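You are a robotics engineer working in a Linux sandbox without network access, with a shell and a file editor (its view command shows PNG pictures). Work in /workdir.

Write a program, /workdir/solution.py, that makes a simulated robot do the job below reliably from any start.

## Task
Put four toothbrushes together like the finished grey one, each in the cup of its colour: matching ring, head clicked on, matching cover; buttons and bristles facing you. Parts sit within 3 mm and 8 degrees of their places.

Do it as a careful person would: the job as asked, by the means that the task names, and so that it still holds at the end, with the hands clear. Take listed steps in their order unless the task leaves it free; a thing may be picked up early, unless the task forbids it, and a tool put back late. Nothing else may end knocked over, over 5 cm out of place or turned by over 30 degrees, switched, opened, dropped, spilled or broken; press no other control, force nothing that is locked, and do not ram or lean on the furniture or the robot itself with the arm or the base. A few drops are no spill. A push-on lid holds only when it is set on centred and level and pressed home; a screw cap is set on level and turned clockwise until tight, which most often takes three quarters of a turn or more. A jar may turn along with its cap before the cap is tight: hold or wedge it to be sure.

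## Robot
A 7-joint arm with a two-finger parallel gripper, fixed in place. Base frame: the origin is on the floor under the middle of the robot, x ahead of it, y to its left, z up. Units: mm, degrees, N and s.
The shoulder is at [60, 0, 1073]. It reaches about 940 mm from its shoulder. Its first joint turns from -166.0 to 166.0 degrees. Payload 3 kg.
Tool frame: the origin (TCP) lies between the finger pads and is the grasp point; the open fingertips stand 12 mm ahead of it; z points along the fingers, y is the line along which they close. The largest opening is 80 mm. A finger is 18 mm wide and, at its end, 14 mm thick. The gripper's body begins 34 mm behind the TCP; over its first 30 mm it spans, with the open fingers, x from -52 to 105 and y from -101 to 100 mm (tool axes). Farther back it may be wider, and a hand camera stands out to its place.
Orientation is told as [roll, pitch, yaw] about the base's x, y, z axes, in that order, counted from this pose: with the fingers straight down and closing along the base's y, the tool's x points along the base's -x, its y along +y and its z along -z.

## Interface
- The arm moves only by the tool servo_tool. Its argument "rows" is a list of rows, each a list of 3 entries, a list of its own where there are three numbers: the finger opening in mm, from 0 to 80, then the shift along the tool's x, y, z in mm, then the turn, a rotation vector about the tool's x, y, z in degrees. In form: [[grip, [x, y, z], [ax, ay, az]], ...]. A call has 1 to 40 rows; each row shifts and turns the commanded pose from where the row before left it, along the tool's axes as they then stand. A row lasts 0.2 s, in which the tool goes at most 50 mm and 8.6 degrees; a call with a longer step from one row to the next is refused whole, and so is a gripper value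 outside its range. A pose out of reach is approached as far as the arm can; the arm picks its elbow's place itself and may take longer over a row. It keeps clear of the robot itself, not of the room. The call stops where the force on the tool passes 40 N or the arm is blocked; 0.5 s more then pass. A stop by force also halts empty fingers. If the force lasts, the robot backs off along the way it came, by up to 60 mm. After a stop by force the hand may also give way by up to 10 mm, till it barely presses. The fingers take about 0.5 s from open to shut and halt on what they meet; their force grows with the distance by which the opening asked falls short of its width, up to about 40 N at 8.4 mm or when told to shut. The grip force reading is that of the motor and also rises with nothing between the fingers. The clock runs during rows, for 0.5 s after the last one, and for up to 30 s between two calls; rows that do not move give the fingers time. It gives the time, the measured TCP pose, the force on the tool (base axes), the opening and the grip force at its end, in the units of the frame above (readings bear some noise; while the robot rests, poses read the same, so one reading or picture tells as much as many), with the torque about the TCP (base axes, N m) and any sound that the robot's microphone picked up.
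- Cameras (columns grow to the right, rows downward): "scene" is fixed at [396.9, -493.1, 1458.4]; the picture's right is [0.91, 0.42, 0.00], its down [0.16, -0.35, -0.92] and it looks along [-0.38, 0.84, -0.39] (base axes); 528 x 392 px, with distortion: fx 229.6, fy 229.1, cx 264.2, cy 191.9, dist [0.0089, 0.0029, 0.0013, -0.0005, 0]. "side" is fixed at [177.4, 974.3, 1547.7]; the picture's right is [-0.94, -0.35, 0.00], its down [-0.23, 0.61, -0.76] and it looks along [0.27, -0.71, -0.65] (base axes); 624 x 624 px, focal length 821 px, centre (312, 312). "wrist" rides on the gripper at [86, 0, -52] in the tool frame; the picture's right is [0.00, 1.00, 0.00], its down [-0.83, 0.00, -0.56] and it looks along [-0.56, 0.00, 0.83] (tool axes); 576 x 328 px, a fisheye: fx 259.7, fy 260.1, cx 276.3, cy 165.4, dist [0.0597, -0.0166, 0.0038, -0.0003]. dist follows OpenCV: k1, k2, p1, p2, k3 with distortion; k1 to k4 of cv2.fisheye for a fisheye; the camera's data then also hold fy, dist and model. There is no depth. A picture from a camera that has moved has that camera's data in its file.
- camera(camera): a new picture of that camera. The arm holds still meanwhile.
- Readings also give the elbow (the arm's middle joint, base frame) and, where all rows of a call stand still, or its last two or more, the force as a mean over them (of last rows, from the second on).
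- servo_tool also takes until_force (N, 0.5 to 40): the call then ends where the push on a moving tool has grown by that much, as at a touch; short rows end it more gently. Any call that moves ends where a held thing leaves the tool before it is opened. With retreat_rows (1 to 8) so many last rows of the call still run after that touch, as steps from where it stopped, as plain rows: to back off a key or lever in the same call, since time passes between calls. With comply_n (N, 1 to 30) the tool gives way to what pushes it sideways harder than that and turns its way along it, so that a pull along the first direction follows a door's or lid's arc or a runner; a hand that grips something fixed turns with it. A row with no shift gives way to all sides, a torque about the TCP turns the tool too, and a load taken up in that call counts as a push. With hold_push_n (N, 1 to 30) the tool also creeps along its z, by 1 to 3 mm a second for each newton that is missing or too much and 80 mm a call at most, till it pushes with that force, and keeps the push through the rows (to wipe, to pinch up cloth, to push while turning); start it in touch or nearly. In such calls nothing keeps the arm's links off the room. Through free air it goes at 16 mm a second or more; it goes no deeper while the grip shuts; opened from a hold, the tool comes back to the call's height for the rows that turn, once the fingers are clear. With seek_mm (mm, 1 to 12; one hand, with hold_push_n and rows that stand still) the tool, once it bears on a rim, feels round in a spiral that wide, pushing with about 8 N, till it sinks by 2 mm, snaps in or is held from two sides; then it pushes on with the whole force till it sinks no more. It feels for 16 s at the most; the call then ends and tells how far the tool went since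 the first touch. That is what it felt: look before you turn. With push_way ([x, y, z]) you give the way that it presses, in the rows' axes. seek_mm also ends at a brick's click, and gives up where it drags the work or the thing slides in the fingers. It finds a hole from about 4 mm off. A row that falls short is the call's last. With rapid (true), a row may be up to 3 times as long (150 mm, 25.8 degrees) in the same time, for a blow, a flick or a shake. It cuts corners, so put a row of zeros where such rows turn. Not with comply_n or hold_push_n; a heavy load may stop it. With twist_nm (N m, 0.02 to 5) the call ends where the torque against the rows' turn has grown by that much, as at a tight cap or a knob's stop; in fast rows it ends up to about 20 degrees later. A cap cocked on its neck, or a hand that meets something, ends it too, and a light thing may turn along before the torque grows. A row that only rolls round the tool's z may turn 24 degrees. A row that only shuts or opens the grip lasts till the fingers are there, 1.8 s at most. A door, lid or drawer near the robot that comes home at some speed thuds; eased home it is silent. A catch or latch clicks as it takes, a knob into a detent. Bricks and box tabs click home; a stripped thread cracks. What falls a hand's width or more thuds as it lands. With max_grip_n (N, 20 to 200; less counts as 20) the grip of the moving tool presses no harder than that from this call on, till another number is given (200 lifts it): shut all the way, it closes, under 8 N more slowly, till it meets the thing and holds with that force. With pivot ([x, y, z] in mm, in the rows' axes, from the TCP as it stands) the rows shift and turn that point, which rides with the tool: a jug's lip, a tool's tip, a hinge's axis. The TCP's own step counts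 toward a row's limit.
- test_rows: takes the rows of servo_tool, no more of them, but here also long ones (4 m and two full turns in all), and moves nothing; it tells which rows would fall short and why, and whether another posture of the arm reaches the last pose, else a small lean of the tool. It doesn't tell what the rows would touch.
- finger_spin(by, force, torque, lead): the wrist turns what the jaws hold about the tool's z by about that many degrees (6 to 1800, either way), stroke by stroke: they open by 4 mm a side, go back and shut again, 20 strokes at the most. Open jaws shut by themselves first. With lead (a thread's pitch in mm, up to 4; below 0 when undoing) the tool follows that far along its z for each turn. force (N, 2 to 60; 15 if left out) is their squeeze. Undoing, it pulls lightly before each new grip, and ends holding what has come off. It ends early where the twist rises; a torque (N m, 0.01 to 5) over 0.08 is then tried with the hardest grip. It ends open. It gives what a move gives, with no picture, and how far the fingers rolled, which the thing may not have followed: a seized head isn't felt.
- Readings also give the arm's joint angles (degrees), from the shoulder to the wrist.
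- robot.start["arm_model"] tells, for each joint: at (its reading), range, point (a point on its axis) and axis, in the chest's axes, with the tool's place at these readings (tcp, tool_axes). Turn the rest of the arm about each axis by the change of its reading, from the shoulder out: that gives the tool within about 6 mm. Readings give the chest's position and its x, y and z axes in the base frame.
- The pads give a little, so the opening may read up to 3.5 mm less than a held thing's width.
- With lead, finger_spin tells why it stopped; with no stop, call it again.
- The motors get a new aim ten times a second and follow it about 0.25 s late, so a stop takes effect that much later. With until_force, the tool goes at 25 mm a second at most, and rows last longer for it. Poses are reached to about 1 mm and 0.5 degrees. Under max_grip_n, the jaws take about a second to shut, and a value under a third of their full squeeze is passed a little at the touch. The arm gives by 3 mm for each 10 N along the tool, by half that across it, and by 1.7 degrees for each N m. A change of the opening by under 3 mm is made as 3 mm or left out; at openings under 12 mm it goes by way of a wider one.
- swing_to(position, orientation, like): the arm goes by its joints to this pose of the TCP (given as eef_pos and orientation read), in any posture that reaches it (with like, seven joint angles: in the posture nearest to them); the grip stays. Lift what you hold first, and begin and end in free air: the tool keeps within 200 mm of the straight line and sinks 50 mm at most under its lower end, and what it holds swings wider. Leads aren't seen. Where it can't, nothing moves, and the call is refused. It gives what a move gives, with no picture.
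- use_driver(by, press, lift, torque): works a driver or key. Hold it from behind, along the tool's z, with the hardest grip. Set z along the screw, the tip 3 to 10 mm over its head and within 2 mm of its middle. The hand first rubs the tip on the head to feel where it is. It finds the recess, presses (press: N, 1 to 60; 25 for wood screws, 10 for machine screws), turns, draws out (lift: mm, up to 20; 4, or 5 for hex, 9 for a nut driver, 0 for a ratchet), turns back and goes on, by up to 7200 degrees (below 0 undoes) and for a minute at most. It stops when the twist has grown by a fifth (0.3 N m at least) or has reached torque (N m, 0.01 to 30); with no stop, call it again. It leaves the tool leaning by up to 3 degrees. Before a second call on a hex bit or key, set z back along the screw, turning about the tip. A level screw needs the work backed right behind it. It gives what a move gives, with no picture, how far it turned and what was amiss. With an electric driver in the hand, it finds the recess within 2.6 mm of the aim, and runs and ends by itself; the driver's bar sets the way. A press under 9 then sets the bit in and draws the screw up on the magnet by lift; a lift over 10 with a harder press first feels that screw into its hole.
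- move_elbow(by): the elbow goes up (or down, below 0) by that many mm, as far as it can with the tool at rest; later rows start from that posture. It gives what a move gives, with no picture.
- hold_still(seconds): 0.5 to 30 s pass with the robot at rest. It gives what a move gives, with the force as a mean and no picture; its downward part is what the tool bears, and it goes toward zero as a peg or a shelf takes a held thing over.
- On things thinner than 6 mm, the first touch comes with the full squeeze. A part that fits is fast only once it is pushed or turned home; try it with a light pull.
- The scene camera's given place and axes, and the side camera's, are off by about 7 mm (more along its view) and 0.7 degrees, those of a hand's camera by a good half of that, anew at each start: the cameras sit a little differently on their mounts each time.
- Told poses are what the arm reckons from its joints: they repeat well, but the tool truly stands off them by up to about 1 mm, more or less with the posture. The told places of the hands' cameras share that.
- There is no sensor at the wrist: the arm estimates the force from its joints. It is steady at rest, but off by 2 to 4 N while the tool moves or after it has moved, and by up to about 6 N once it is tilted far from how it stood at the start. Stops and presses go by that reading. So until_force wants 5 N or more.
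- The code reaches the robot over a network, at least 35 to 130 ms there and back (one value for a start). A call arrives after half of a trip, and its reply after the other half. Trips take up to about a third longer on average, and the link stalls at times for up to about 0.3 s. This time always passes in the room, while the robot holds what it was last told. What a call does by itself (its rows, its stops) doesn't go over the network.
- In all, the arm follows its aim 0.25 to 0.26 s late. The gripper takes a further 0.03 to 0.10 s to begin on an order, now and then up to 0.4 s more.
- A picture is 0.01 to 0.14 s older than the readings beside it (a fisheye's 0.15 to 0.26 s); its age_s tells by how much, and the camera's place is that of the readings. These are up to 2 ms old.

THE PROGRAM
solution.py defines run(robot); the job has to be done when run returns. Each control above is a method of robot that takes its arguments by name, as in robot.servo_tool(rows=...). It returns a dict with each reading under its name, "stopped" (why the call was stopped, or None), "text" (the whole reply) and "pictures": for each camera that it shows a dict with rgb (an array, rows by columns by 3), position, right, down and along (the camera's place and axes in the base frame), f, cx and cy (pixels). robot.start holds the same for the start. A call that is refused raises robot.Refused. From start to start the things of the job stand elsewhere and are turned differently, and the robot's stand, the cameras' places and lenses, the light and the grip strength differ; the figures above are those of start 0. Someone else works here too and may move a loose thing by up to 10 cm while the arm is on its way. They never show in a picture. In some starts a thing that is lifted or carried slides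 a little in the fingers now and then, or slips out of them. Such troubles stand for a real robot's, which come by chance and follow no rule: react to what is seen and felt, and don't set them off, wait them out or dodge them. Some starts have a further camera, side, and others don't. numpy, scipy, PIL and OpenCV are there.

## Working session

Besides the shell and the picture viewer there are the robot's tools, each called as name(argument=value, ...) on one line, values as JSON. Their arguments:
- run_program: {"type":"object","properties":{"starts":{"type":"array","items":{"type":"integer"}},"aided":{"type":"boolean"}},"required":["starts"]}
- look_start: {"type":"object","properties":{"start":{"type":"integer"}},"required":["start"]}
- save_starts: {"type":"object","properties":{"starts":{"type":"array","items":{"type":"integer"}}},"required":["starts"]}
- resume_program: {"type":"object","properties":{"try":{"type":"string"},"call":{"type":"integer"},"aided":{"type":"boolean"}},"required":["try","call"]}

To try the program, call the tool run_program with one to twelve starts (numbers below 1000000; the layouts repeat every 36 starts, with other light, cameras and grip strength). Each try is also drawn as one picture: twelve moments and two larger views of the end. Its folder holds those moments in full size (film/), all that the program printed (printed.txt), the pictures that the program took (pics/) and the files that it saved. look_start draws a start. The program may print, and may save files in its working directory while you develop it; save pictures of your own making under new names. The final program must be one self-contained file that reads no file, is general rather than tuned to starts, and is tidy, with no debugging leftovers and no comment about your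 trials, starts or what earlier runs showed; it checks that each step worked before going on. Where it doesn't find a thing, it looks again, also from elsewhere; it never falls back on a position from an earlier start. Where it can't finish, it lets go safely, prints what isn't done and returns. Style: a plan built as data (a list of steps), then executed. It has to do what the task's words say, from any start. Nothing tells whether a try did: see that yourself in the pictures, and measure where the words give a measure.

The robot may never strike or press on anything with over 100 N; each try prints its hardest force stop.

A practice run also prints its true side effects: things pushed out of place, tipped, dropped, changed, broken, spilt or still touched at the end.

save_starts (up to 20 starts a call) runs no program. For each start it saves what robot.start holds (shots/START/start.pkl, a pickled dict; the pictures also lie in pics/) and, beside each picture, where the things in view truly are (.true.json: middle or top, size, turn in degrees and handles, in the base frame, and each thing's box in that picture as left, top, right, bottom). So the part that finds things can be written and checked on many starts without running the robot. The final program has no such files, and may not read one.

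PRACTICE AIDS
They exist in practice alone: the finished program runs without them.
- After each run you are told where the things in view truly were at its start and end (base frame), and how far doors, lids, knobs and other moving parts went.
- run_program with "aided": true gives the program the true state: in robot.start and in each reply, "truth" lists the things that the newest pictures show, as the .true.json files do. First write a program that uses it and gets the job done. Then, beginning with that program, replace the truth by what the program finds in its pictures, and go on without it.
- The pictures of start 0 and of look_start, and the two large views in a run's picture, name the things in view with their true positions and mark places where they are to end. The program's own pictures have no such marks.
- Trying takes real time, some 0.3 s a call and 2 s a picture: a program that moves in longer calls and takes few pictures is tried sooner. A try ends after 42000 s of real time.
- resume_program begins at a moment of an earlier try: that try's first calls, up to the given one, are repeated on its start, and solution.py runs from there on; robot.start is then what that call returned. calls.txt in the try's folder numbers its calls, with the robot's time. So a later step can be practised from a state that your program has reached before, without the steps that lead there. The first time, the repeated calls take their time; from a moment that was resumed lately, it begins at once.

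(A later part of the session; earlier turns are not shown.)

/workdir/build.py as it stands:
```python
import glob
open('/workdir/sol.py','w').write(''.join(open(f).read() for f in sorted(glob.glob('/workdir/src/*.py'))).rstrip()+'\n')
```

```bash
cd /workdir && cat src/e_scene.py
```

```text
# ---------------------------------------------------------------- the scene

FOUND = .45  # the share of its outline by which a part counts as seen
BOARD_THICKNESS = 8
CUP_PITCH = 50
HOLDER, PEG = (18, 16), (2, 12)  # radius and height of what the handles and the heads come standing on

# The leans at which a part may be let go, and their costs: from a small one it rights itself.
SET_DOWN = {"handle": ((0, 0), (90, 90)), "ring": ((0, 0), (35, 3), (90, 60)),
            "head": ((0, 0), (90, 90)), "cover": ((0, 0), (13, 3), (90, 60), (120, 63))}


def is_seen(part):
    return part.match > FOUND * (.5 if part.colour == "white" else 1)


def is_taken(place, parts, margin=2):
    """Whether one of the parts is at a place."""
    for part in parts:
        width, _, length = part.shape.size
        local = apply(inv(part.pose), place)
        if norm(local - np.clip(local[2], 0, length) * Z) < width / 2 + margin:
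            return True
    return False


def is_next(part, stack):
    return KINDS.index(part.kind) == len(stack) and part.colour in (stack[0].colour, "white")


def row_frame(parts):
    """A frame in the middle of a row of parts, with y square to it and away from the robot."""
    feet = np.array([part.foot for part in parts])
    middle = np.append(feet[:, :2].mean(0), np.median(feet[:, 2]))
    across = np.cross(Z, np.linalg.svd(feet - middle)[2][0])
    return shift(middle) @ turn((bearing(across * np.sign(across @ (middle - SHOULDER))) - 90) * Z)


def find_handles(views, spot):
    """One standing handle of each colour, all at one level."""
    points = spot + lattice(*[np.arange(-450, 451, 6)] * 2, np.arange(-200, 201, 8))
    handles = []
    for colour, share in zip(COLOURS, votes(views, points, COLOURS) ** 2):
        trials = [recognise("handle", colour, place, STANDING, views)
                  for place in peaks(share, points, (0, 12), 135)[:6]]
        if trials and best_of(trials).match > .35:
            handles.append(best_of(trials))
    return handles if len(handles) == 4 and np.ptp([handle.foot[2] for handle in handles]) < 25 else None


def find_cups(views, spot):
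    """One cup of each colour, known by its rim and by standing in a row with the others."""
    points = spot + lattice(*[np.arange(-400, 401, 3)] * 2, np.arange(18, 55, 4))
    rims = [peaks(share, points, (13, 19), 4)[:6] for share in votes(views, points, COLOURS) ** 2]
    for row in itertools.product(*rims):
        cups = [Part("cup", colour, shift(rim - 24 * Z)) for colour, rim in zip(COLOURS, row)]
        along, across, _ = apply(inv(row_frame(cups)), np.array(row)).T
        pitches = np.diff(np.sort(along)) / CUP_PITCH
        if np.ptp(across) < 8 and pitches.sum() < 4.2 and abs(pitches - np.rint(pitches).clip(1)).max() < .15:
            return cups
    return None


def agreement(views, points):
    """How well the fine detail of the views agrees at each point of a lattice: high on a surface."""
    total, energy, count = np.zeros((3,) + points.shape[:-1], np.float32)
    for view in views:
        level = np.log(view.rgb.mean(2, dtype=np.float32) + 10)
        detail = np.tanh((cv2.GaussianBlur(level, (0, 0), 1.2) - cv2.GaussianBlur(level, (0, 0), 3)) / .04)
        pixels = view.project(points)
        shown = view.shows(pixels)
        seen = shown * sample(detail, pixels)
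        total += seen
        energy += seen ** 2
        count += shown
    shared, whole = (ndimage.uniform_filter(a, (7, 7, 1))
                     for a in (total ** 2 - energy, (energy + .05 * count) * (count - 1)))
    return shared / (whole + 4)


class Scene:
    """What the pictures have shown: the parts, and all that the hand has to keep clear of."""

    def __init__(self, arm):
        self.arm = arm
        self.camera = Camera(arm.robot.start["pictures"]["wrist"], arm.pose)
        self.stacks = {}  # for each colour: the cup, then what is fitted on it
        self.loose = []
        self.frame = None  # in the middle of the work, on the board's top, y away from the robot
        self.half_width = self.board = None
        self.worktop = None  # points under which there is known to be worktop
        self.fixtures = []
        self.pegs = []  # where the heads stood
        self.first_sight = [], []  # the first views, and the parts as they stood in them
        self.blocked = []  # tool poses that the hand did not get down to

    # -- looking

    def look(self):
        picture = self.arm.robot.camera(camera="wrist")["pictures"]["wrist"]
        return View(picture, self.arm.opening, self.camera)

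    def look_from(self, position, yaw):
        """A picture from high up, from as near to the position as the arm easily gets."""
        with suppress(Setback):
            self.arm.move(within_reach(tool_pose(position, yaw)))
        return self.look()

    def survey(self):
        """Pictures of the whole work area from the front, from above and from behind."""
        rows = ((-230, 0, (-1, -.33, .33, 1)), (-80, 35, (1, .33, -.33, -1)),
                (40, 85, (-1.2, -.4, .4, 1)), (130, 160, (.5, -.4)))
        views = []
        for depth, angle, stations in rows:
            for station in stations:
                yaw = bearing(self.frame[:3, 1]) + (angle if angle > 90 else angle * np.sign(station))
                lens = apply(self.frame, np.array([station * self.half_width, depth, 290]))
                views.append(self.look_from(lens + 87 * heading(yaw), yaw))
        return views

    def find_work(self):
        """Look around for four colours side by side, then make out the handles and cups there."""
        position, yaw, _ = tool_terms(self.arm.pose)
        lookout = np.append(position[:2], max(position[2], SHOULDER[2] + 120))
        self.arm.move(tool_pose(lookout, yaw))
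        views = []
        for turns in ((-45, 45), (0, -90), (90, 150)):
            glances = [self.look_from(lookout, bearing(lookout - SHOULDER) + angle) for angle in turns]
            self.camera.learn_cast(glances)
            mixed = np.min([[view.specks(colour) for view in glances] for colour in COLOURS], axis=0)
            k, row, column = np.unravel_index(mixed.argmax(), mixed.shape)
            ray = glances[k].ray(np.array([column, row]))
            spot = glances[k].pose[:3, 3] + ray * 330 / max(-ray[2], .4)
            over, outward = np.append(spot[:2], lookout[2]), bearing(spot - SHOULDER)
            views += glances + [self.look_from(over - 150 * heading(outward + angle), outward + angle / 2)
                                for angle in (55, 0, -55)]
            self.camera.learn_cast(views[-3:])
            self.camera.learn_place(views)
            handles = find_handles(views, spot)
            cups = handles and find_cups(views, np.append(spot[:2], handles[0].foot[2]))
            if cups:
                return handles, cups
        raise Setback("no handles and cups are to be seen")

    # -- the first survey

    def explore(self):
        handles, cups = self.find_work()
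        self.set_frame(handles, cups)
        views = self.survey()
        self.camera.learn_cast(views)
        self.camera.learn_place(views)
        fit(handles, views, LEVEL, (9, 7, 5, 3, 2, 2), calibrate=True)
        fit(cups, views, LEVEL, (9, 7, 5, 3, 2))
        self.set_frame(handles, cups)
        self.stacks = {cup.colour: [cup] for cup in cups}
        self.loose = list(handles)
        self.find_board(views)
        self.find_missing(views)
        fit([part for part in self.loose if part.kind != "head"], views, LEVEL, (3, 2, 2), calibrate=True)
        fit(cups, views, LEVEL, (3, 2, 2))
        self.set_frame(handles, cups)
        for part in self.loose:
            if part.shape.marks:
                self.square_up(part, views)
                self.fixtures.append(part.foot + lathe(HOLDER if part.kind == "handle" else PEG))
        self.pegs = [part.foot for part in self.loose if part.kind == "head"]
        self.find_rack(cups, views)
        self.find_clutter(row_frame(handles), views)
        self.worktop = np.vstack([self.board, *self.fixtures, *(part.foot for part in self.parts)])
        if not self.missing():
            self.first_sight = views, [replace(part) for part in self.parts]

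    def set_frame(self, handles, cups):
        row = row_frame(handles)
        feet = apply(inv(row), np.array([part.foot for part in handles + cups]))
        self.frame = row @ shift((feet.min(0) + feet.max(0)) * (.5, .5, 0))
        self.half_width = np.ptp(feet[:, 0]) / 2

    def area(self, cell, heights, rim=150):
        width = self.half_width + rim
        return apply(self.frame, lattice(np.arange(-width, width, cell), np.arange(-250, 250, cell), heights))

    def square_up(self, part, views):
        """Find which way a standing part faces; nearly square to the row counts as square."""
        face(part, views)
        if part.upright and norm(rotvec_of(inv(self.frame) @ part.pose)) < (10 if part.kind == "handle" else 25):
            part.pose = moved_to(self.frame, part.foot)

    def find_board(self, views):
        points = self.area(2, (0,))[:, :, 0]
        labels, _ = ndimage.label(ndimage.binary_opening(votes(views, points, ["wood"])[0] > .4, iterations=3))
        wood = points[labels == np.bincount(labels[labels > 0]).argmax()]
        corners = cv2.boxPoints(cv2.minAreaRect(wood[:, :2].astype(np.float32)))
        self.board = np.column_stack([corners, np.full(4, self.frame[2, 3])])

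    def find_rack(self, cups, views):
        """Line the cups up, and add the rack and the finished brush, which fills its darkest free place."""
        rack = row_frame(cups)
        along = np.array([apply(inv(rack), cup.foot)[0] for cup in cups])
        places = np.rint((along - along[0]) / CUP_PITCH) * CUP_PITCH
        places -= places.mean()
        for cup, place in zip(cups, places):
            cup.pose = rack @ shift(place * X)

        def brightness(place):
            axis = apply(rack, box((place,), (0,), range(20, 135, 5)))
            return np.median([sample(view.rgb, view.project(axis)) for view in nearest_views(views, axis[10], 8)])

        spare = [place + side * CUP_PITCH for place in places for side in (-1, 1)]
        model = min((place for place in spare if abs(places - place).min() > 1), key=brightness)
        ends = min(model, *places) - 30, max(model, *places) + 30
        self.fixtures.append(apply(rack, box(ends, (-40, 40), (0,))))
        pose = rack @ shift(model * X)
        for kind, shape in SHAPES.items():
            pose = pose @ shift(shape.seat)
            self.fixtures += Part(kind, "grey", pose).bodies
        nearest_first = sorted(zip(abs(places - model), COLOURS))
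        self.stacks = {colour: self.stacks[colour] for _, colour in nearest_first}

    def find_clutter(self, row, views):
        """Whatever stands behind the row of handles counts as a fixture, but for the parts and
        the echoes of their edges."""
        halos = [part.centre + lathe((45, 28)) for part in self.loose]
        known = Terrain(self.frame[:3, 3] - BOARD_THICKNESS * Z, self.fixtures + halos, [])
        points = self.area(2.5, np.arange(-14, 240, 6), rim=170)
        points = points[:, apply(inv(row), points[0, :, 0])[:, 1] > 50]
        share = agreement(views, points)
        crest = (share == ndimage.maximum_filter(share, (1, 1, 15))) & (points[..., 2] > self.frame[2, 3] + 12)
        surface = ndimage.binary_dilation(crest & (share > .48), np.ones((5, 5, 3)), 6, crest & (share > .31))
        for point in points[::2, ::2][surface[::2, ::2]]:
            if known.gaps(point[None])[-1] > 12:
                half = 2.5 + ((point[2] - self.frame[2, 3]) / 55) ** 2
                self.fixtures.append(point + box((-half, half), (-half, half), (4,)))

    # -- keeping track of the parts

    @property
    def parts(self):
        return self.loose + [part for stack in self.stacks.values() for part in stack]

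    def terrain(self, parts=None, without=()):
        parts = self.parts if parts is None else parts
        bodies = [body for part in parts if part not in without for body in part.bodies]
        return Terrain(self.frame[:3, 3] - BOARD_THICKNESS * Z, [self.board] + self.fixtures + bodies, self.blocked)

    def moves(self, part, goals, stack=(), parts=None):
        """The grasps that take a part from where it is to one of the goals, on that stack."""
        own = self.stack_of(part)
        ways = [pick for pick in picks(part, self.terrain(parts, own)) if pick.exact or not stack]
        return moves(ways, goals, self.terrain(parts, [*own, *stack]))

    def missing(self):
        """The kind and colour of each part whose place is not known."""
        wanted = Counter((kind, "white" if kind == "head" else colour)
                         for kind in ("handle", "cover", "ring", "head") for colour in COLOURS)
        return list((wanted - Counter((part.kind, part.colour) for part in self.parts)).elements())

    def free_places(self, kind, tint, views):
        """Where something of a tint and about a part's size shows that is not accounted for."""
        points, size = self.area(3, np.arange(-12, 45, 3)), SHAPES[kind].size
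        places = peaks(votes(views, points, [tint])[0], points, (0, size[0] / 2), min(size))
        return [place for place in places if not (is_taken(place, self.parts) or self.is_background(place, tint))]

    def is_background(self, place, tint):
        """Whether a place had that tint already when all parts were known to be elsewhere."""
        views, parts = self.first_sight
        return views and votes(views, place[None], [tint]).item() > .5 and not is_taken(place, parts, 12)

    def candidates(self, kind, colour, views):
        """Batches of fits of such a part: first as it would normally rest, then as if fallen."""
        places = self.free_places(kind, colour, views)
        if kind in RESTING:
            yield [recognise(kind, colour, place, RESTING[kind], views) for place in places[:4]]
            return
        middles = [np.append(place[:2], self.frame[2, 3] + SHAPES[kind].size[2] / 2)
                   for place in places if kind == "handle" or depth_inside(self.board, place) > 12]
        yield [recognise(kind, colour, middle, [moved_to(self.frame, 0 * X)], views) for middle in middles[:6]]
        if kind == "head":
            places = self.free_places(kind, "pale", views)
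        yield [recognise_fallen(kind, colour, place, views) for place in places[:6]]

    def find_missing(self, views):
        """Search the views for each part whose place is not known."""
        for kind, colour in self.missing():
            for batch in self.candidates(kind, colour, views):
                found = [part for part in batch if is_seen(part) and not is_taken(part.centre, self.parts)]
                if found:
                    self.loose.append(best_of(found))
                    self.refit(self.loose[-1], views)
                    break

    def refit(self, part, views):
        views = nearest_views(views, part.centre, 10)
        settle(part, views)
        if part.upright and not part.small:
            self.square_up(part, views)

    def review(self):
        """Survey again: follow what has shifted, and search for what is no longer in its place."""
        self.update(self.survey())

    def update(self, views):
        self.find_board(views)
        for part in self.loose:
            self.refit(part, views)
        print("   lost", [str(part) for part in self.loose if not is_seen(part)])
        self.loose = [part for part in self.loose if is_seen(part)]
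        self.find_missing(views)
        for stack, (kind, colour) in itertools.product(self.stacks.values(), self.missing()):
            part = Part(kind, colour, stack[-1].pose @ shift(SHAPES[kind].seat))
            if is_next(part, stack) and rate(part, nearest_views(views, part.centre, 8)) > FOUND / 2:
                stack.append(part)

    def stack_of(self, part):
        return next((stack for stack in self.stacks.values() if part in stack), [part])

    @staticmethod
    def track(stack, view):
        """Follow a brush's handle in a close view; gives the shift."""
        seen = replace(stack[1])
        fit([seen], [view], (.3, .3, .01, .01, .01, .01))
        offset = seen.foot - stack[1].foot
        print("   track", round(seen.match, 2), offset.round(1))
        if seen.match < FOUND / 2 or norm(offset) > 3:
            return 0 * offset
        for part in stack[1:]:
            part.pose = shift(offset) @ part.pose
        return offset

    def resting_poses(self, part):
        """Goals for a part on the emptiest spots of the board, or a free peg: upright if the hand can."""
        others = [body for other in self.parts if other is not part for body in other.bodies]
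        others = np.vstack(others + self.fixtures + [stack[0].foot + 230 * Z for stack in self.stacks.values()])
        spots = [spot for spot in self.area(12, (0,)).reshape(-1, 3) if depth_inside(self.board, spot) > 30]
        spots.sort(key=lambda spot: -(norm((others - spot)[:, :2], axis=1) - (others[:, 2] - spot[2]) / 3).min())
        pegs = [peg for peg in self.pegs if not is_taken(peg, set(self.loose) - {part}, 8)]
        up = part.pose[2, :3]
        lean = norm(tilt_between(up, Z + 1e-6 * X))
        sides = [X, Y, -X, -Y] if lean > 150 else [unit(np.cross(up, Z))]
        goals = []
        for (angle, cost), side, spin in itertools.product(SET_DOWN[part.kind], sides, range(0, 360, 30)):
            placed = replace(part, pose=turn(spin * Z) @ turn(min(angle, lean) * side))
            under = np.append(placed.centre[:2], min(body[:, 2].min() for body in placed.bodies))
            for spot in pegs if part.kind == "head" and placed.upright else spots[:9:4]:
                # What has to lie is easiest to stand up with its top to the left of the arm.
                astray = 1 - placed.axis @ heading(bearing(spot - SHOULDER) + 85)
                goals.append(Goal(cost + 15 * astray * placed.fallen, shift(spot - under) @ placed.pose))
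        return goals
```

```bash
cd /workdir && head -c 29000 src/f_work.py
```

```text
# ---------------------------------------------------------------- the skills

HOVER = 50  # the hand pauses this far above a grasp or a seat
TOUCH = 6


class Worker:
    """Carries out the steps of a plan."""

    def __init__(self, robot):
        self.arm = Arm(robot)
        self.scene = Scene(self.arm)
        self.held = self.hold = None  # the part in the fingers, and the tool's pose in its frame
        self.faults = []

    # -- getting about

    def load(self):
        """The fingers and what they hold, as points in the tool frame; the part may slide down."""
        points = [fingers(*sorted((self.arm.grip, self.arm.opening)))]
        for body in replace(self.held, pose=inv(self.hold)).bodies if self.held else []:
            points += [body, body + 10 * Z]
        return np.vstack(points)

    def travel(self, goal):
        self.arm.keep_elbow_up()
        front = -self.scene.frame[:3, 1]
        try:
            self.arm.move(*self.scene.terrain().route(self.arm.pose, goal, self.load(), front, self.scene.worktop))
        except Setback:
            self.scene.blocked.append(goal)
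            raise

    def in_sight(self, part, tool, terrain):
        lens = (tool @ self.scene.camera.mount)[:3, 3]
        return terrain.gaps(np.linspace(part.centre, lens, 60)[8:])[3] > 0

    def look_at(self, part, yaws, offset=HOVER * Z):
        """A close picture of a part, from whichever of the yaws gives the best view."""
        terrain, around = self.scene.terrain(), self.scene.terrain(without=self.scene.stack_of(part))
        options = []
        for yaw in yaws:
            tool = tool_pose(part.centre + offset, yaw)
            for _ in range(3):
                tool = within_reach(tool)
                tool[2, 3] = max(tool[2, 3], terrain.safe_height(tool, self.load()))
            flaws = terrain.failures(tool) + (not self.in_sight(part, tool, around))
            turned_back = abs(wrap(tool_terms(tool)[1] - yaw))
            options.append((norm(tool[:3, 3] - part.centre) + 3 * turned_back + 300 * flaws, tool))
        self.travel(min(options, key=lambda option: option[0])[1])
        return self.scene.look()

    # -- picking up

    def choose(self, part, goals, stack=()):
        for move in self.scene.moves(part, goals, stack)[:20]:
            stops = [shift(height * Z) @ pose @ move.hold for pose in (part.pose, move.goal)
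                     for height in (HOVER, 0, HOVER)]
            if self.arm.can_reach(*stops):
                self.arm.grip = move.width + 2 * GAP
                return move
        raise Setback("there is no room to grasp it")

    def fetch(self, part, goals, stack=()):
        """Look at a part closely and lift it in a grasp that suits one of the goals; gives that goal."""
        move = self.choose(part, goals(), stack)
        across, fan = np.array([70, -70, 110, -110]), np.array([0, 25, -25])
        if part.upright:
            sides = [tool_terms(part.pose @ move.hold)[1] + across]
        else:
            sides = [bearing(part.axis) + turns for turns in (fan, across, fan + 180)]
        views = [self.look_at(part, yaws) for yaws in sides]
        around = self.scene.terrain(without=[part])
        for _ in range(3):
            grasp = part.pose @ move.hold
            self.travel(shift(HOVER * Z) @ grasp)
            views.append(self.scene.look())
            settle(part, views)
            clear = [view for view in views if self.in_sight(part, view.tool, around)] or views
            if rate(part, clear[-1:]) < FOUND / 2:
                raise Setback("it is not where it was")
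            if is_near(grasp, part.pose @ move.hold, 4, 8):
                break
            move = self.choose(part, goals(), stack)
        else:
            raise Setback("its pose stays unclear")
        print("   grasp", round(move.cost), round(move.hold[2, 3]), [(round(t[1]), round(norm(t[2]))) for t in (tool_terms(part.pose @ move.hold), tool_terms(move.goal @ move.hold))])
        self.pinch(part, move)
        # Closing has centred the part between the pads and squared it to them.
        slip = (inv(part.pose @ move.hold) @ self.arm.pose)[:3, 3] * (1, 0, 1)
        self.held, self.hold = part, move.hold @ shift(slip)
        self.scene.loose.remove(part)
        self.lift()
        self.check_hold(self.scene.look())
        return move.goal

    def lift(self):
        """Lift the held part and, near the worktop's edge, draw it in as far as there is room."""
        terrain, load, clear = self.scene.terrain(), self.load(), shift(20 * Z) @ self.arm.pose
        ends = [shift(length * heading(angle)) @ clear for length in (0, 15, 30, 45) for angle in range(0, 360, 30)]
        ends.sort(key=lambda end: -min(depth_inside(self.scene.worktop, end[:3, 3]), 40))
        roomy = (end for end in ends if all(terrain.clearance(pose, load) > 4 for pose in between(clear, end, 5, 5)))
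        end = next(roomy, clear) if self.held.small else clear
        self.arm.move(clear, end, shift((HOVER - 20) * Z) @ end, step=12)

    def pinch(self, part, move):
        grasp = part.pose @ move.hold
        if all(self.arm.lower(shift(height * Z) @ grasp, TOUCH) + height > 3 for height in (25, 0, 0)):
            self.scene.blocked.append(grasp)
            raise Setback("something is in the way of the fingers")
        self.arm.set_grip(0)
        least = move.width - 1.8 if part.kind == "cover" and move.exact else move.width * .4
        print("   w", self.arm.opening)
        if not least < self.arm.opening < move.width + 2.2:
            raise Setback(f"the fingers closed to {self.arm.opening:.0f} mm")
        if not part.small:
            self.arm.set_grip(0, FIRM)

    def check_hold(self, view):
        """See how the part sits in the fingers now; it may have slid down or swung. Tells whether
        it seems askew beyond that."""
        if self.arm.opening < EMPTY:
            raise Setback("it slipped out of the fingers")
        expected = replace(self.held, pose=view.tool @ inv(self.hold))
        if expected.kind == "handle" or expected.tint == "pale":
            return False
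        if self.held.tint == "pale":
            poses = [view.tool @ shift(aside * Y) @ turn(swing * Y) @ inv(self.hold)
                     for aside in (-4, 0, 4) for swing in range(-16, 17, 4)]
        else:
            poses = [shift(-slide * Z) @ expected.pose for slide in np.arange(0, min(expected.shape.size[2], 30), 4)]
        axes = turn(tilt_between(view.tool[:3, 2], -Z)) @ view.tool
        trials = [replace(expected, pose=pose) for pose in poses]
        fit(trials, [view], (.1, .1, 2, .05, 1, .05), (8, 5, 3, 2, 2), axes, held=True)
        seen = best_of(trials)
        if seen.match > max(FOUND / 3, 1.5 * rate(expected, [view], held=True)) and norm(seen.foot - expected.foot) > 1.5:
            print("   hold", round(seen.match, 2), round(rate(expected, [view], held=True), 2), ((seen.foot - expected.foot) @ axes[:3, :3]).round(1), rotvec_of(inv(view.tool) @ seen.pose @ self.hold).round(1))
            self.hold = inv(seen.pose) @ view.tool
        return seen.small and seen.match < FOUND

    # -- putting down

    def release(self, twist=0):
        self.held = None
        self.arm.set_grip(self.arm.opening + 2 * GAP)
        if twist:
            self.arm.move(shift(1.5 * Z) @ self.arm.pose @ turn(twist * Y))
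        self.arm.rise(HOVER)

    def slide_on(self, seat, entry):
        """Lower the held part onto its seat; where it lands on the rim, feel around for the way in."""
        around = [radius * heading(angle) for radius in (2, 4) for angle in range(0, 360, 120 // radius)]
        self.arm.lower(shift((entry + 6) * Z) @ seat @ self.hold, TOUCH)
        for attempt, offset in enumerate([0 * X] * 2 + around):
            for enough in (3, entry - 7):
                short = self.arm.lower(shift(offset - 8 * Z) @ seat @ self.hold, TOUCH + 2) - 8
                print("   short", round(short, 1))
                if short < enough:
                    return
            if attempt:
                self.arm.move(shift(offset + (short + 4) * Z) @ seat @ self.hold, step=4)
            elif self.check_hold(self.scene.look()):
                break
        raise Setback("it does not go on")

    def click(self):
        """Press down, harder and harder, until a click is heard; tells whether it is."""
        for force in (20, 28, 34):
            self.arm.lower(shift(-28 * Z) @ self.arm.pose, force)
            print("   push", force, self.arm.sounds)
            if "snap" in self.arm.sounds or "click" in self.arm.sounds:
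                return True
        return False

    def sits_right(self, part, view):
        seen = replace(part)
        freedom = (.2, .2, 20, .02, .02, 30) if part.small else (.5, .5, .5, .02, .02, .02)
        fit([seen], [view], freedom, WIDE)
        error = inv(part.pose) @ seen.pose
        print("   seen", round(seen.match, 2), error[:3, 3].round(1), rotvec_of(error).round(0))
        return seen.match > FOUND / 3 and abs(error[2, 3]) < 3 and norm(rotvec_of(error)) < 8

    def put_down(self, spot):
        self.travel(shift(HOVER * Z) @ spot @ self.hold)
        self.check_hold(self.scene.look())
        part = self.held
        if part.kind == "head" and replace(part, pose=spot).upright:
            self.slide_on(spot, PEG[1])
        for twist in (0, 15, -15):  # to wipe off what clings to a pad
            if self.arm.lower(shift(-8 * Z) @ spot @ self.hold, TOUCH) > 11:
                self.arm.lower(shift(-8 * Z) @ spot @ self.hold, TOUCH)
            self.release(twist)
            if not self.arm.feels_something():
                break
        self.arm.set_grip(80)
        part.pose = levelled(replace(part, pose=spot)).pose
        self.scene.loose.append(part)

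    # -- the steps

    def explore(self):
        self.scene.explore()

    def review(self):
        self.withdraw()
        self.scene.review()

    def fit_on(self, part, colour):
        stack = self.scene.stacks[colour]
        seat = self.fetch(part, lambda: seats(part, stack[-1]), stack)
        self.travel(shift(HOVER * Z) @ seat @ self.hold)
        view = self.scene.look()
        self.check_hold(view)
        if part.kind in ("ring", "head"):
            seat = shift(self.scene.track(stack, view)) @ seat
        self.arm.sounds = ""
        self.slide_on(seat, part.shape.entry)
        if self.arm.opening < EMPTY:
            raise Setback("it slipped out of the fingers")
        if part.kind == "head" and not self.click():
            self.faults.append(f"the {colour} brush's head has not clicked")
        part.pose = part.seat_on(stack[-1])
        self.release()
        if not self.sits_right(part, self.scene.look()):
            raise Setback("it is not seen in its place")
        stack.append(part)

    def square(self, colour):
        """Look at a handle from the front and turn it in its cup until its button faces the robot."""
        cup, handle, *_ = stack = self.scene.stacks[colour]
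        back = cup.pose[:3, 1]
        for _ in range(4):
            view = self.look_at(handle, [bearing(back)], 95 * Z - 60 * back)
            self.scene.track(stack, view)
            spin, right = spin_error(handle, view), handle.pose
            print("   spin", round(spin, 1))
            if abs(spin) < 4.5:
                return
            handle.pose = right @ turn(spin * Z)
            try:
                move = self.choose(handle, [Goal(0, right)])
                self.travel(shift(HOVER * Z) @ handle.pose @ move.hold)
                self.pinch(handle, move)
                self.arm.move(right @ move.hold)
                self.release()
            finally:
                handle.pose = right
        self.faults.append(f"the {colour} brush may not face the front")

    def set_aside(self, part):
        """Stand a part on a free spot of the board; a small one may take several goes."""
        for _ in range(3 if part.small else 1):
            self.put_down(self.fetch(part, lambda: self.scene.resting_poses(part)))
            if part.upright:
                return

    def put_back(self):
        if self.held and self.arm.feels_something():
            self.put_down(self.held.pose)

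    def withdraw(self):
        """Set down whatever is still held, open the fingers and go up over everything."""
        if self.held and self.arm.opening > EMPTY:
            self.arm.lower(shift(-self.arm.height_over(self.scene.frame) * Z) @ self.arm.pose, TOUCH)
        self.held = None
        if self.arm.grip == 0:
            self.arm.set_grip(self.arm.opening + 2 * GAP)
        position, yaw, _ = tool_terms(self.arm.pose)
        self.travel(within_reach(tool_pose(np.append(position[:2], self.scene.frame[2, 3] + 290), yaw)))
        self.arm.grip = 80.0


# ---------------------------------------------------------------- the plan

# `purpose` is the colour of a brush and the kind of part that it is about to get.
Step = namedtuple("Step", "action arguments purpose", defaults=((), None))
Option = namedtuple("Option", "cost colour part aside")
EASY = 20  # a move that costs more is worth avoiding
PATIENCE = 12  # so many steps may be spent on one purpose
LAG = .8  # each brush is built so many parts behind its neighbour, which leaves room for the hand


def best_option(scene, stack, worlds):
    """The easiest way to get a brush its next part. `worlds` has the parts as they stand before each
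    fit so far, and `aside` tells before which of those the part is to be set aside, if at all."""
    colour = stack[0].colour
    options = [Option(np.inf, colour, None, None)]
    choice = [part for part in scene.loose if part in worlds[-1] and is_next(part, stack)]
    for part in sorted(choice, key=lambda part: norm(part.foot - stack[0].foot)):
        if part.upright:
            cost = least_cost(scene.moves(part, seats(part, stack[-1]), stack, worlds[-1]))
            options.append(Option(cost, colour, part, None))
            if cost < EASY:
                break
        if part.small or not part.upright or options[-1].cost == np.inf:
            for moment in reversed(range(0 if part.small else len(worlds) - 1, len(worlds))):
                cost = least_cost(picks(part, scene.terrain(worlds[moment], [part])))
                options.append(Option(cost + EASY, colour, part, moment))
    return min(options, key=lambda option: option.cost)


def make_plan(scene, spent):
    """The steps that are left, up to where the scene has to be surveyed again."""
    stacks = {colour: list(stack) for colour, stack in scene.stacks.items()}
    worlds, stages = [scene.parts], []
    while due := [stack for stack in stacks.values()
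                  if KINDS[len(stack):] and spent[stack[0].colour, KINDS[len(stack)]] < PATIENCE]:
        due.sort(key=lambda stack: len(stack) + LAG * list(stacks).index(stack[0].colour))
        options = (best_option(scene, stack, worlds) for stack in due)
        cost, colour, part, aside = next((option for option in options if option.part), (0, due[0][0].colour, None, None))
        stack = stacks[colour]
        purpose = colour, KINDS[len(stack)]
        print(f"{colour[0]}{purpose[1][:2]}:{cost:.0f}" + ("" if aside is None else f"@{aside}"), end=" ")
        stages.append([])
        if aside is not None:
            stages[aside].insert(0, Step(Worker.set_aside, (part,), purpose))
        if part is None or aside is not None and not part.small:
            stages[-1].append(Step(Worker.review, (), purpose))
            break
        if part.kind == "head":
            stages[-1].append(Step(Worker.square, (colour,), purpose))
        stages[-1].append(Step(Worker.fit_on, (part, colour), purpose))
        stack.append(replace(part, pose=part.seat_on(stack[-1])))
        worlds.append([stack[-1] if other is part else other for other in worlds[-1]])
    print()
    return sum(stages, [])


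def execute(plan, worker, spent):
    """Carry out steps until one goes wrong; tells whether all went well."""
    for action, arguments, purpose in plan:
        spent[purpose] += 1
        print(action.__name__, *arguments, worker.arm.robot.n)
        try:
            action(worker, *arguments)
        except (Setback, worker.arm.robot.Refused) as trouble:
            print("SETBACK", worker.arm.robot.n, action.__name__.replace("_", " "), *arguments[:1], "-", trouble)
            return False
    return True


def run(robot):
    worker, spent = Worker(robot), Counter()
    if not any(execute([Step(Worker.explore)], worker, spent) for _ in range(2)):
        print("Not done: the parts were not found.")
        return
    while plan := make_plan(worker.scene, spent):
        if not execute(plan, worker, spent):
            execute([Step(Worker.put_back)], worker, spent)
            execute([Step(Worker.review)], worker, spent)
    execute([Step(Worker.withdraw)], worker, spent)
    for colour, stack in worker.scene.stacks.items():
        if KINDS[len(stack):]:
            worker.faults.append(f"the {colour} brush lacks its {', '.join(KINDS[len(stack):])}")
    for fault in worker.faults:
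        print(f"Not done: {fault}.")
```

```bash
cd /workdir && python build.py && ls runs | tail -15 && df -h . | tail -1 && cat lg.py
```

```text
022_start0
022_start1
022_start26
023_start10
023_start12
023_start14
023_start15
023_start16
023_start17
023_start4
023_start41
023_start42
023_start43
023_start47
023_start49
/dev/vda        252G  5.7G   76G   7% /
"""compact log: lg.py [-s] RUN...  (-s: only steps with setbacks)"""
import sys,re
for r in [a for a in sys.argv[1:] if a[0]!='-']:
    s=open(r+'/log.txt').read()
    s=s.replace('[0. 0. 0.] ','').replace('\n   ',' | ').replace('fit_on ','').replace('; the commanded pose is now the measured one','').replace(' (the readings are from after the stop)','')
    s=re.sub(r' \[[-\d.]+, [-\d.]+, ([-\d.]+)\]',r'',s); s=re.sub(r'(?<![\d])-?0\.(?=[ \]])','0',s); s=re.sub(r'(?<![\d])0\.(?=\d)','.',s); s=re.sub(' +',' ',s).replace('[ ','[').replace(' ]',']').replace(' [0 0 0]','')
    s=re.sub(r'\nSETBACK (\d+) [a-z ]+ -',r' !!\1',s); s=re.sub(r'\n(put_back|withdraw) \d+(?=\n)','',s); s=re.sub(r'\nreview \d+ \| lost \[\]','',s); s=re.sub(r'\n[\d\.inf ]*(?=\n)','',s)
    print('==',r)
    for l in s.split('\n'):
        if '-s' not in sys.argv or '!!' in l or 'Not' in l or 'Error' in l or 'lost' in l: print(l if len(l)<330 else l[:200]+' ... '+l[-110:])
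```

run_program(starts=[47,12,49,14,15,18,20,21], aided=true)

```text
start 47: the program ran to its end; ended at 2800 s after 1633 calls; force stops 0; side effects: none; picture: runs/024_start47/film.png
truly, at the start (base frame, mm): toothbrush handle middle [467.0, 506.0, 950.0], turned -45.0 degrees; marker ring middle [361.0, 477.0, 872.0], turned 161.0 degrees; bristle cover middle [347.0, 357.0, 878.0], turned -84.0 degrees; toothbrush handle middle [428.0, 545.0, 950.0], turned -45.0 degrees; marker ring middle [317.0, 402.0, 869.0], turned -26.0 degrees; bristle cover middle [316.0, 513.0, 882.0], turned -45.0 degrees; toothbrush handle middle [388.0, 585.0, 950.0], turned -45.0 degrees; marker ring middle [455.0, 238.0, 864.0], turned 85.0 degrees; bristle cover middle [431.0, 318.0, 870.0], turned -150.0 degrees; toothbrush handle middle [507.0, 466.0, 950.0], turned -45.0 degrees; marker ring middle [407.0, 423.0, 872.0], turned -108.0 degrees; bristle cover middle [570.0, 422.0, 874.0], turned -15.0 degrees; brush head middle [350.0, 546.0, 910.0], turned -45.0 degrees; brush head middle [389.0, 507.0, 910.0], turned -45.0 degrees; brush head middle [429.0, 467.0, 910.0], turned -45.0 degrees; brush head middle [468.0, 427.0, 910.0], turned -45.0 degrees
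truly, at the end (base frame, mm): toothbrush handle middle [526.0, 350.0, 958.0], turned -45.0 degrees; marker ring middle [527.0, 350.0, 1015.0], turned 41.0 degrees; bristle cover middle [523.0, 347.0, 1092.0], turned -45.0 degrees; toothbrush handle middle [562.0, 315.0, 958.0], turned -45.0 degrees; marker ring middle [563.0, 315.0, 1015.0], turned 17.0 degrees; bristle cover middle [559.0, 312.0, 1092.0], turned -45.0 degrees; toothbrush handle middle [597.0, 279.0, 958.0], turned -45.0 degrees; marker ring middle [597.0, 279.0, 1015.0], turned 115.0 degrees; bristle cover middle [328.0, 448.0, 882.0], turned -87.0 degrees; toothbrush handle middle [632.0, 243.0, 958.0], turned -45.0 degrees; marker ring middle [633.0, 243.0, 1015.0], turned -141.0 degrees; bristle cover middle [629.0, 240.0, 1092.0], turned -45.0 degrees; brush head middle [524.0, 348.0, 1062.0], turned -45.0 degrees; brush head middle [561.0, 313.0, 1062.0], turned -45.0 degrees; brush head middle [599.0, 280.0, 1062.0], turned 137.0 degrees; brush head middle [630.0, 242.0, 1062.0], turned -45.0 degrees

start 12: the program ran to its end; ended at 683 s after 337 calls; force stops 0; side effects: none; picture: runs/024_start12/film.png
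truly, at the start (base frame, mm): toothbrush handle middle [432.0, 470.0, 950.0], turned -45.0 degrees; marker ring middle [586.0, 368.0, 864.0], turned 72.0 degrees; bristle cover middle [247.0, 366.0, 874.0], turned -176.0 degrees; toothbrush handle middle [392.0, 510.0, 950.0], turned -45.0 degrees; marker ring middle [462.0, 226.0, 864.0], turned -107.0 degrees; bristle cover middle [397.0, 238.0, 874.0], turned -47.0 degrees; toothbrush handle middle [353.0, 550.0, 950.0], turned -45.0 degrees; marker ring middle [534.0, 382.0, 864.0], turned 38.0 degrees; bristle cover middle [355.0, 407.0, 882.0], turned 19.0 degrees; toothbrush handle middle [471.0, 431.0, 950.0], turned -45.0 degrees; marker ring middle [322.0, 367.0, 872.0], turned 76.0 degrees; bristle cover middle [205.0, 431.0, 874.0], turned 103.0 degrees; brush head middle [314.0, 511.0, 910.0], turned -45.0 degrees; brush head middle [354.0, 471.0, 910.0], turned -45.0 degrees; brush head middle [393.0, 432.0, 910.0], turned -45.0 degrees; brush head middle [433.0, 392.0, 910.0], turned -45.0 degrees
truly, at the end (base frame, mm): toothbrush handle middle [491.0, 315.0, 958.0], turned -45.0 degrees; marker ring middle [491.0, 315.0, 1015.0], turned 89.0 degrees; bristle cover middle [488.0, 312.0, 1092.0], turned 135.0 degrees; toothbrush handle middle [526.0, 279.0, 958.0], turned -45.0 degrees; marker ring middle [526.0, 280.0, 1015.0], turned -63.0 degrees; bristle cover middle [524.0, 276.0, 1092.0], turned -45.0 degrees; toothbrush handle middle [561.0, 244.0, 958.0], turned -45.0 degrees; marker ring middle [562.0, 244.0, 1015.0], turned -22.0 degrees; bristle cover middle [559.0, 241.0, 1092.0], turned -45.0 degrees; toothbrush handle middle [597.0, 209.0, 958.0], turned -45.0 degrees; marker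 ring middle [596.0, 209.0, 1015.0], turned 93.0 degrees; bristle cover middle [595.0, 206.0, 1092.0], turned -45.0 degrees; brush head middle [489.0, 313.0, 1062.0], turned -45.0 degrees; brush head middle [524.0, 277.0, 1062.0], turned -45.0 degrees; brush head middle [560.0, 242.0, 1062.0], turned -45.0 degrees; brush head middle [595.0, 207.0, 1062.0], turned -45.0 degrees

start 49: the program ran to its end; ended at 699 s after 353 calls; force stops 0; side effects: none; picture: runs/024_start49/film.png
truly, at the start (base frame, mm): toothbrush handle middle [504.0, 485.0, 950.0], turned -44.0 degrees; marker ring middle [380.0, 377.0, 872.0], turned -179.0 degrees; bristle cover middle [441.0, 333.0, 882.0], turned 27.0 degrees; toothbrush handle middle [463.0, 524.0, 950.0], turned -44.0 degrees; marker ring middle [302.0, 400.0, 864.0], turned 128.0 degrees; bristle cover middle [405.0, 299.0, 874.0], turned -42.0 degrees; toothbrush handle middle [423.0, 562.0, 950.0], turned -44.0 degrees; marker ring middle [545.0, 383.0, 864.0], turned -47.0 degrees; bristle cover middle [468.0, 278.0, 874.0], turned 17.0 degrees; toothbrush handle middle [544.0, 446.0, 950.0], turned -44.0 degrees; marker ring middle [543.0, 222.0, 864.0], turned 156.0 degrees; bristle cover middle [623.0, 365.0, 874.0], turned 129.0 degrees; brush head middle [385.0, 523.0, 910.0], turned -44.0 degrees; brush head middle [426.0, 484.0, 910.0], turned -44.0 degrees; brush head middle [466.0, 445.0, 910.0], turned -44.0 degrees; brush head middle [507.0, 407.0, 910.0], turned -44.0 degrees
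truly, at the end (base frame, mm): toothbrush handle middle [563.0, 315.0, 958.0], turned -45.0 degrees; marker ring middle [563.0, 316.0, 1015.0], turned -150.0 degrees; bristle cover middle [560.0, 312.0, 1092.0], turned 135.0 degrees; toothbrush handle middle [597.0, 279.0, 958.0], turned -45.0 degrees; marker ring middle [598.0, 279.0, 1015.0], turned 83.0 degrees; bristle cover middle [595.0, 275.0, 1092.0], turned -45.0 degrees; toothbrush handle middle [632.0, 244.0, 958.0], turned -45.0 degrees; marker ring middle [633.0, 244.0, 1015.0], turned 135.0 degrees; bristle cover middle [630.0, 241.0, 1092.0], turned 135.0 degrees; toothbrush handle middle [668.0, 208.0, 958.0], turned -45.0 degrees; marker ring middle [668.0, 208.0, 1015.0], turned 96.0 degrees; bristle cover middle [665.0, 205.0, 1092.0], turned 135.0 degrees; brush head middle [561.0, 313.0, 1062.0], turned -45.0 degrees; brush head middle [595.0, 277.0, 1062.0], turned -45.0 degrees; brush head middle [630.0, 242.0, 1062.0], turned -45.0 degrees; brush head middle [666.0, 206.0, 1062.0], turned -45.0 degrees

start 14: the program ran to its end; ended at 724 s after 370 calls; force stops 0; side effects: none; picture: runs/024_start14/film.png
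truly, at the start (base frame, mm): toothbrush handle middle [573.0, 541.0, 950.0], turned -45.0 degrees; marker ring middle [388.0, 570.0, 864.0], turned -120.0 degrees; bristle cover middle [720.0, 429.0, 874.0], turned -156.0 degrees; toothbrush handle middle [534.0, 581.0, 950.0], turned -45.0 degrees; marker ring middle [555.0, 317.0, 864.0], turned 157.0 degrees; bristle cover middle [532.0, 444.0, 882.0], turned -65.0 degrees; toothbrush handle middle [494.0, 620.0, 950.0], turned -45.0 degrees; marker ring middle [424.0, 453.0, 872.0], turned -16.0 degrees; bristle cover middle [600.0, 310.0, 874.0], turned 138.0 degrees; toothbrush handle middle [613.0, 501.0, 950.0], turned -45.0 degrees; marker ring middle [323.0, 501.0, 864.0], turned -69.0 degrees; bristle cover middle [782.0, 389.0, 874.0], turned 165.0 degrees; brush head middle [456.0, 582.0, 910.0], turned -45.0 degrees; brush head middle [495.0, 542.0, 910.0], turned -45.0 degrees; brush head middle [535.0, 502.0, 910.0], turned -45.0 degrees; brush head middle [575.0, 463.0, 910.0], turned -45.0 degrees
truly, at the end (base frame, mm): toothbrush handle middle [632.0, 385.0, 958.0], turned -49.0 degrees; marker ring middle [632.0, 385.0, 1015.0], turned 108.0 degrees; bristle cover middle [630.0, 382.0, 1092.0], turned -45.0 degrees; toothbrush handle middle [668.0, 350.0, 958.0], turned -45.0 degrees; marker ring middle [668.0, 350.0, 1015.0], turned -128.0 degrees; bristle cover middle [665.0, 347.0, 1092.0], turned -45.0 degrees; toothbrush handle middle [703.0, 314.0, 958.0], turned -45.0 degrees; marker ring middle [703.0, 314.0, 1015.0], turned 22.0 degrees; bristle cover middle [700.0, 311.0, 1092.0], turned 135.0 degrees; toothbrush handle middle [738.0, 279.0, 958.0], turned -45.0 degrees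; marker ring middle [739.0, 279.0, 1015.0], turned -40.0 degrees; bristle cover middle [735.0, 277.0, 1092.0], turned 135.0 degrees; brush head middle [630.0, 384.0, 1062.0], turned -45.0 degrees; brush head middle [666.0, 348.0, 1062.0], turned -45.0 degrees; brush head middle [701.0, 312.0, 1062.0], turned -45.0 degrees; brush head middle [736.0, 277.0, 1062.0], turned -45.0 degrees

start 15: the program ran to its end; ended at 1090 s after 543 calls; force stops 1, the hardest at 40 N; side effects: none; picture: runs/024_start15/film.png
truly, at the start (base frame, mm): toothbrush handle middle [585.0, 548.0, 950.0], turned -44.0 degrees; marker ring middle [613.0, 240.0, 864.0], turned -113.0 degrees; bristle cover middle [690.0, 435.0, 874.0], turned -141.0 degrees; toothbrush handle middle [545.0, 587.0, 950.0], turned -44.0 degrees; marker ring middle [395.0, 441.0, 864.0], turned -23.0 degrees; bristle cover middle [487.0, 498.0, 882.0], turned -50.0 degrees; toothbrush handle middle [505.0, 626.0, 950.0], turned -44.0 degrees; marker ring middle [416.0, 579.0, 870.0], turned 79.0 degrees; bristle cover middle [579.0, 301.0, 874.0], turned -97.0 degrees; toothbrush handle middle [626.0, 510.0, 950.0], turned -44.0 degrees; marker ring middle [528.0, 321.0, 864.0], turned 126.0 degrees; bristle cover middle [390.0, 531.0, 882.0], turned 161.0 degrees; brush head middle [467.0, 587.0, 910.0], turned -44.0 degrees; brush head middle [507.0, 548.0, 910.0], turned -44.0 degrees; brush head middle [548.0, 509.0, 910.0], turned -44.0 degrees; brush head middle [588.0, 470.0, 910.0], turned -44.0 degrees
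truly, at the end (base frame, mm): toothbrush handle middle [633.0, 386.0, 958.0], turned -45.0 degrees; marker ring middle [633.0, 386.0, 1015.0], turned -82.0 degrees; bristle cover middle [631.0, 383.0, 1092.0], turned -45.0 degrees; toothbrush handle middle [668.0, 351.0, 958.0], turned -45.0 degrees; marker ring middle [669.0, 350.0, 1015.0], turned 8.0 degrees; bristle cover middle [666.0, 347.0, 1092.0], turned -45.0 degrees; toothbrush handle middle [704.0, 314.0, 958.0], turned -45.0 degrees; marker ring middle [704.0, 315.0, 1015.0], turned -17.0 degrees; bristle cover middle [700.0, 312.0, 1092.0], turned -45.0 degrees; toothbrush handle middle [738.0, 279.0, 958.0], turned -45.0 degrees; marker ring middle [739.0, 280.0, 1015.0], turned 156.0 degrees; bristle cover middle [736.0, 277.0, 1092.0], turned 135.0 degrees; brush head middle [631.0, 384.0, 1062.0], turned -45.0 degrees; brush head middle [666.0, 349.0, 1062.0], turned -45.0 degrees; brush head middle [702.0, 312.0, 1062.0], turned -45.0 degrees; brush head middle [737.0, 278.0, 1062.0], turned -45.0 degrees

start 18: the program ran to its end; ended at 665 s after 338 calls; force stops 0; side effects: none; picture: runs/024_start18/film.png
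truly, at the start (base frame, mm): toothbrush handle middle [467.0, 506.0, 950.0], turned -45.0 degrees; marker ring middle [517.0, 511.0, 864.0], turned -145.0 degrees; bristle cover middle [301.0, 453.0, 882.0], turned -50.0 degrees; toothbrush handle middle [428.0, 545.0, 950.0], turned -45.0 degrees; marker ring middle [407.0, 440.0, 872.0], turned -44.0 degrees; bristle cover middle [314.0, 373.0, 874.0], turned -110.0 degrees; toothbrush handle middle [388.0, 585.0, 950.0], turned -45.0 degrees; marker ring middle [484.0, 281.0, 864.0], turned 142.0 degrees; bristle cover middle [516.0, 226.0, 874.0], turned -177.0 degrees; toothbrush handle middle [507.0, 466.0, 950.0], turned -45.0 degrees; marker ring middle [456.0, 380.0, 872.0], turned -106.0 degrees; bristle cover middle [288.0, 542.0, 874.0], turned 167.0 degrees; brush head middle [349.0, 546.0, 910.0], turned -45.0 degrees; brush head middle [389.0, 507.0, 910.0], turned -45.0 degrees; brush head middle [429.0, 467.0, 910.0], turned -45.0 degrees; brush head middle [468.0, 428.0, 910.0], turned -45.0 degrees
truly, at the end (base frame, mm): toothbrush handle middle [526.0, 350.0, 958.0], turned -45.0 degrees; marker ring middle [527.0, 350.0, 1015.0], turned 75.0 degrees; bristle cover middle [524.0, 347.0, 1092.0], turned -45.0 degrees; toothbrush handle middle [561.0, 315.0, 958.0], turned -45.0 degrees; marker ring middle [562.0, 315.0, 1015.0], turned 79.0 degrees; bristle cover middle [559.0, 312.0, 1092.0], turned -45.0 degrees; toothbrush handle middle [597.0, 279.0, 958.0], turned -45.0 degrees; marker ring middle [597.0, 279.0, 1015.0], turned 172.0 degrees; bristle cover middle [594.0, 276.0, 1092.0], turned -45.0 degrees; toothbrush handle middle [632.0, 244.0, 958.0], turned -45.0 degrees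; marker ring middle [633.0, 244.0, 1015.0], turned 28.0 degrees; bristle cover middle [630.0, 241.0, 1092.0], turned -45.0 degrees; brush head middle [525.0, 348.0, 1062.0], turned -45.0 degrees; brush head middle [560.0, 313.0, 1062.0], turned -45.0 degrees; brush head middle [595.0, 277.0, 1062.0], turned -45.0 degrees; brush head middle [630.0, 242.0, 1062.0], turned -45.0 degrees

start 20: the program ran to its end; ended at 779 s after 389 calls; force stops 0; side effects: none; picture: runs/024_start20/film.png
truly, at the start (base frame, mm): toothbrush handle middle [467.0, 576.0, 950.0], turned -45.0 degrees; marker ring middle [317.0, 466.0, 864.0], turned -36.0 degrees; bristle cover middle [643.0, 430.0, 874.0], turned 99.0 degrees; toothbrush handle middle [428.0, 616.0, 950.0], turned -45.0 degrees; marker ring middle [489.0, 350.0, 864.0], turned 164.0 degrees; bristle cover middle [606.0, 457.0, 874.0], turned -64.0 degrees; toothbrush handle middle [388.0, 655.0, 950.0], turned -45.0 degrees; marker ring middle [431.0, 367.0, 864.0], turned -3.0 degrees; bristle cover middle [564.0, 524.0, 874.0], turned -120.0 degrees; toothbrush handle middle [507.0, 537.0, 950.0], turned -45.0 degrees; marker ring middle [333.0, 658.0, 864.0], turned -165.0 degrees; bristle cover middle [395.0, 504.0, 882.0], turned -45.0 degrees; brush head middle [350.0, 617.0, 910.0], turned -45.0 degrees; brush head middle [389.0, 577.0, 910.0], turned -45.0 degrees; brush head middle [429.0, 538.0, 910.0], turned -45.0 degrees; brush head middle [468.0, 498.0, 910.0], turned -45.0 degrees
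truly, at the end (base frame, mm): toothbrush handle middle [526.0, 420.0, 958.0], turned -45.0 degrees; marker ring middle [527.0, 420.0, 1015.0], turned 17.0 degrees; bristle cover middle [524.0, 417.0, 1092.0], turned 135.0 degrees; toothbrush handle middle [563.0, 385.0, 958.0], turned -45.0 degrees; marker ring middle [563.0, 386.0, 1015.0], turned -163.0 degrees; bristle cover middle [560.0, 382.0, 1092.0], turned 135.0 degrees; toothbrush handle middle [597.0, 350.0, 958.0], turned -45.0 degrees; marker ring middle [597.0, 351.0, 1015.0], turned 107.0 degrees; bristle cover middle [594.0, 347.0, 1092.0], turned -45.0 degrees; toothbrush handle middle [633.0, 314.0, 958.0], turned -45.0 degrees; marker ring middle [632.0, 315.0, 1015.0], turned 133.0 degrees; bristle cover middle [630.0, 312.0, 1092.0], turned -45.0 degrees; brush head middle [524.0, 418.0, 1062.0], turned -45.0 degrees; brush head middle [561.0, 383.0, 1062.0], turned -45.0 degrees; brush head middle [595.0, 348.0, 1062.0], turned -45.0 degrees; brush head middle [631.0, 313.0, 1062.0], turned -45.0 degrees

start 21: the program ran to its end; ended at 740 s after 391 calls; force stops 0; side effects: none; picture: runs/024_start21/film.png
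truly, at the start (base frame, mm): toothbrush handle middle [432.0, 470.0, 950.0], turned -45.0 degrees; marker ring middle [195.0, 424.0, 864.0], turned -2.0 degrees; bristle cover middle [310.0, 399.0, 882.0], turned -18.0 degrees; toothbrush handle middle [392.0, 510.0, 950.0], turned -45.0 degrees; marker ring middle [465.0, 214.0, 864.0], turned -166.0 degrees; bristle cover middle [335.0, 593.0, 877.0], turned -163.0 degrees; toothbrush handle middle [353.0, 549.0, 950.0], turned -45.0 degrees; marker ring middle [385.0, 264.0, 864.0], turned -15.0 degrees; bristle cover middle [329.0, 299.0, 874.0], turned 58.0 degrees; toothbrush handle middle [472.0, 431.0, 950.0], turned -45.0 degrees; marker ring middle [261.0, 356.0, 864.0], turned -165.0 degrees; bristle cover middle [212.0, 467.0, 874.0], turned -166.0 degrees; brush head middle [314.0, 511.0, 910.0], turned -45.0 degrees; brush head middle [354.0, 471.0, 910.0], turned -45.0 degrees; brush head middle [394.0, 432.0, 910.0], turned -45.0 degrees; brush head middle [433.0, 392.0, 910.0], turned -45.0 degrees
truly, at the end (base frame, mm): toothbrush handle middle [491.0, 314.0, 958.0], turned -45.0 degrees; marker ring middle [491.0, 315.0, 1015.0], turned 48.0 degrees; bristle cover middle [489.0, 311.0, 1092.0], turned -45.0 degrees; toothbrush handle middle [526.0, 279.0, 958.0], turned -45.0 degrees; marker ring middle [527.0, 280.0, 1015.0], turned -136.0 degrees; bristle cover middle [523.0, 277.0, 1092.0], turned -45.0 degrees; toothbrush handle middle [562.0, 244.0, 958.0], turned -44.0 degrees; marker ring middle [562.0, 244.0, 1015.0], turned -68.0 degrees; bristle cover middle [560.0, 241.0, 1092.0], turned 135.0 degrees; toothbrush handle middle [597.0, 208.0, 958.0], turned -45.0 degrees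; marker ring middle [597.0, 208.0, 1015.0], turned -139.0 degrees; bristle cover middle [594.0, 205.0, 1092.0], turned 135.0 degrees; brush head middle [489.0, 312.0, 1062.0], turned -45.0 degrees; brush head middle [525.0, 278.0, 1062.0], turned -45.0 degrees; brush head middle [560.0, 243.0, 1062.0], turned -45.0 degrees; brush head middle [595.0, 206.0, 1062.0], turned -45.0 degrees
```

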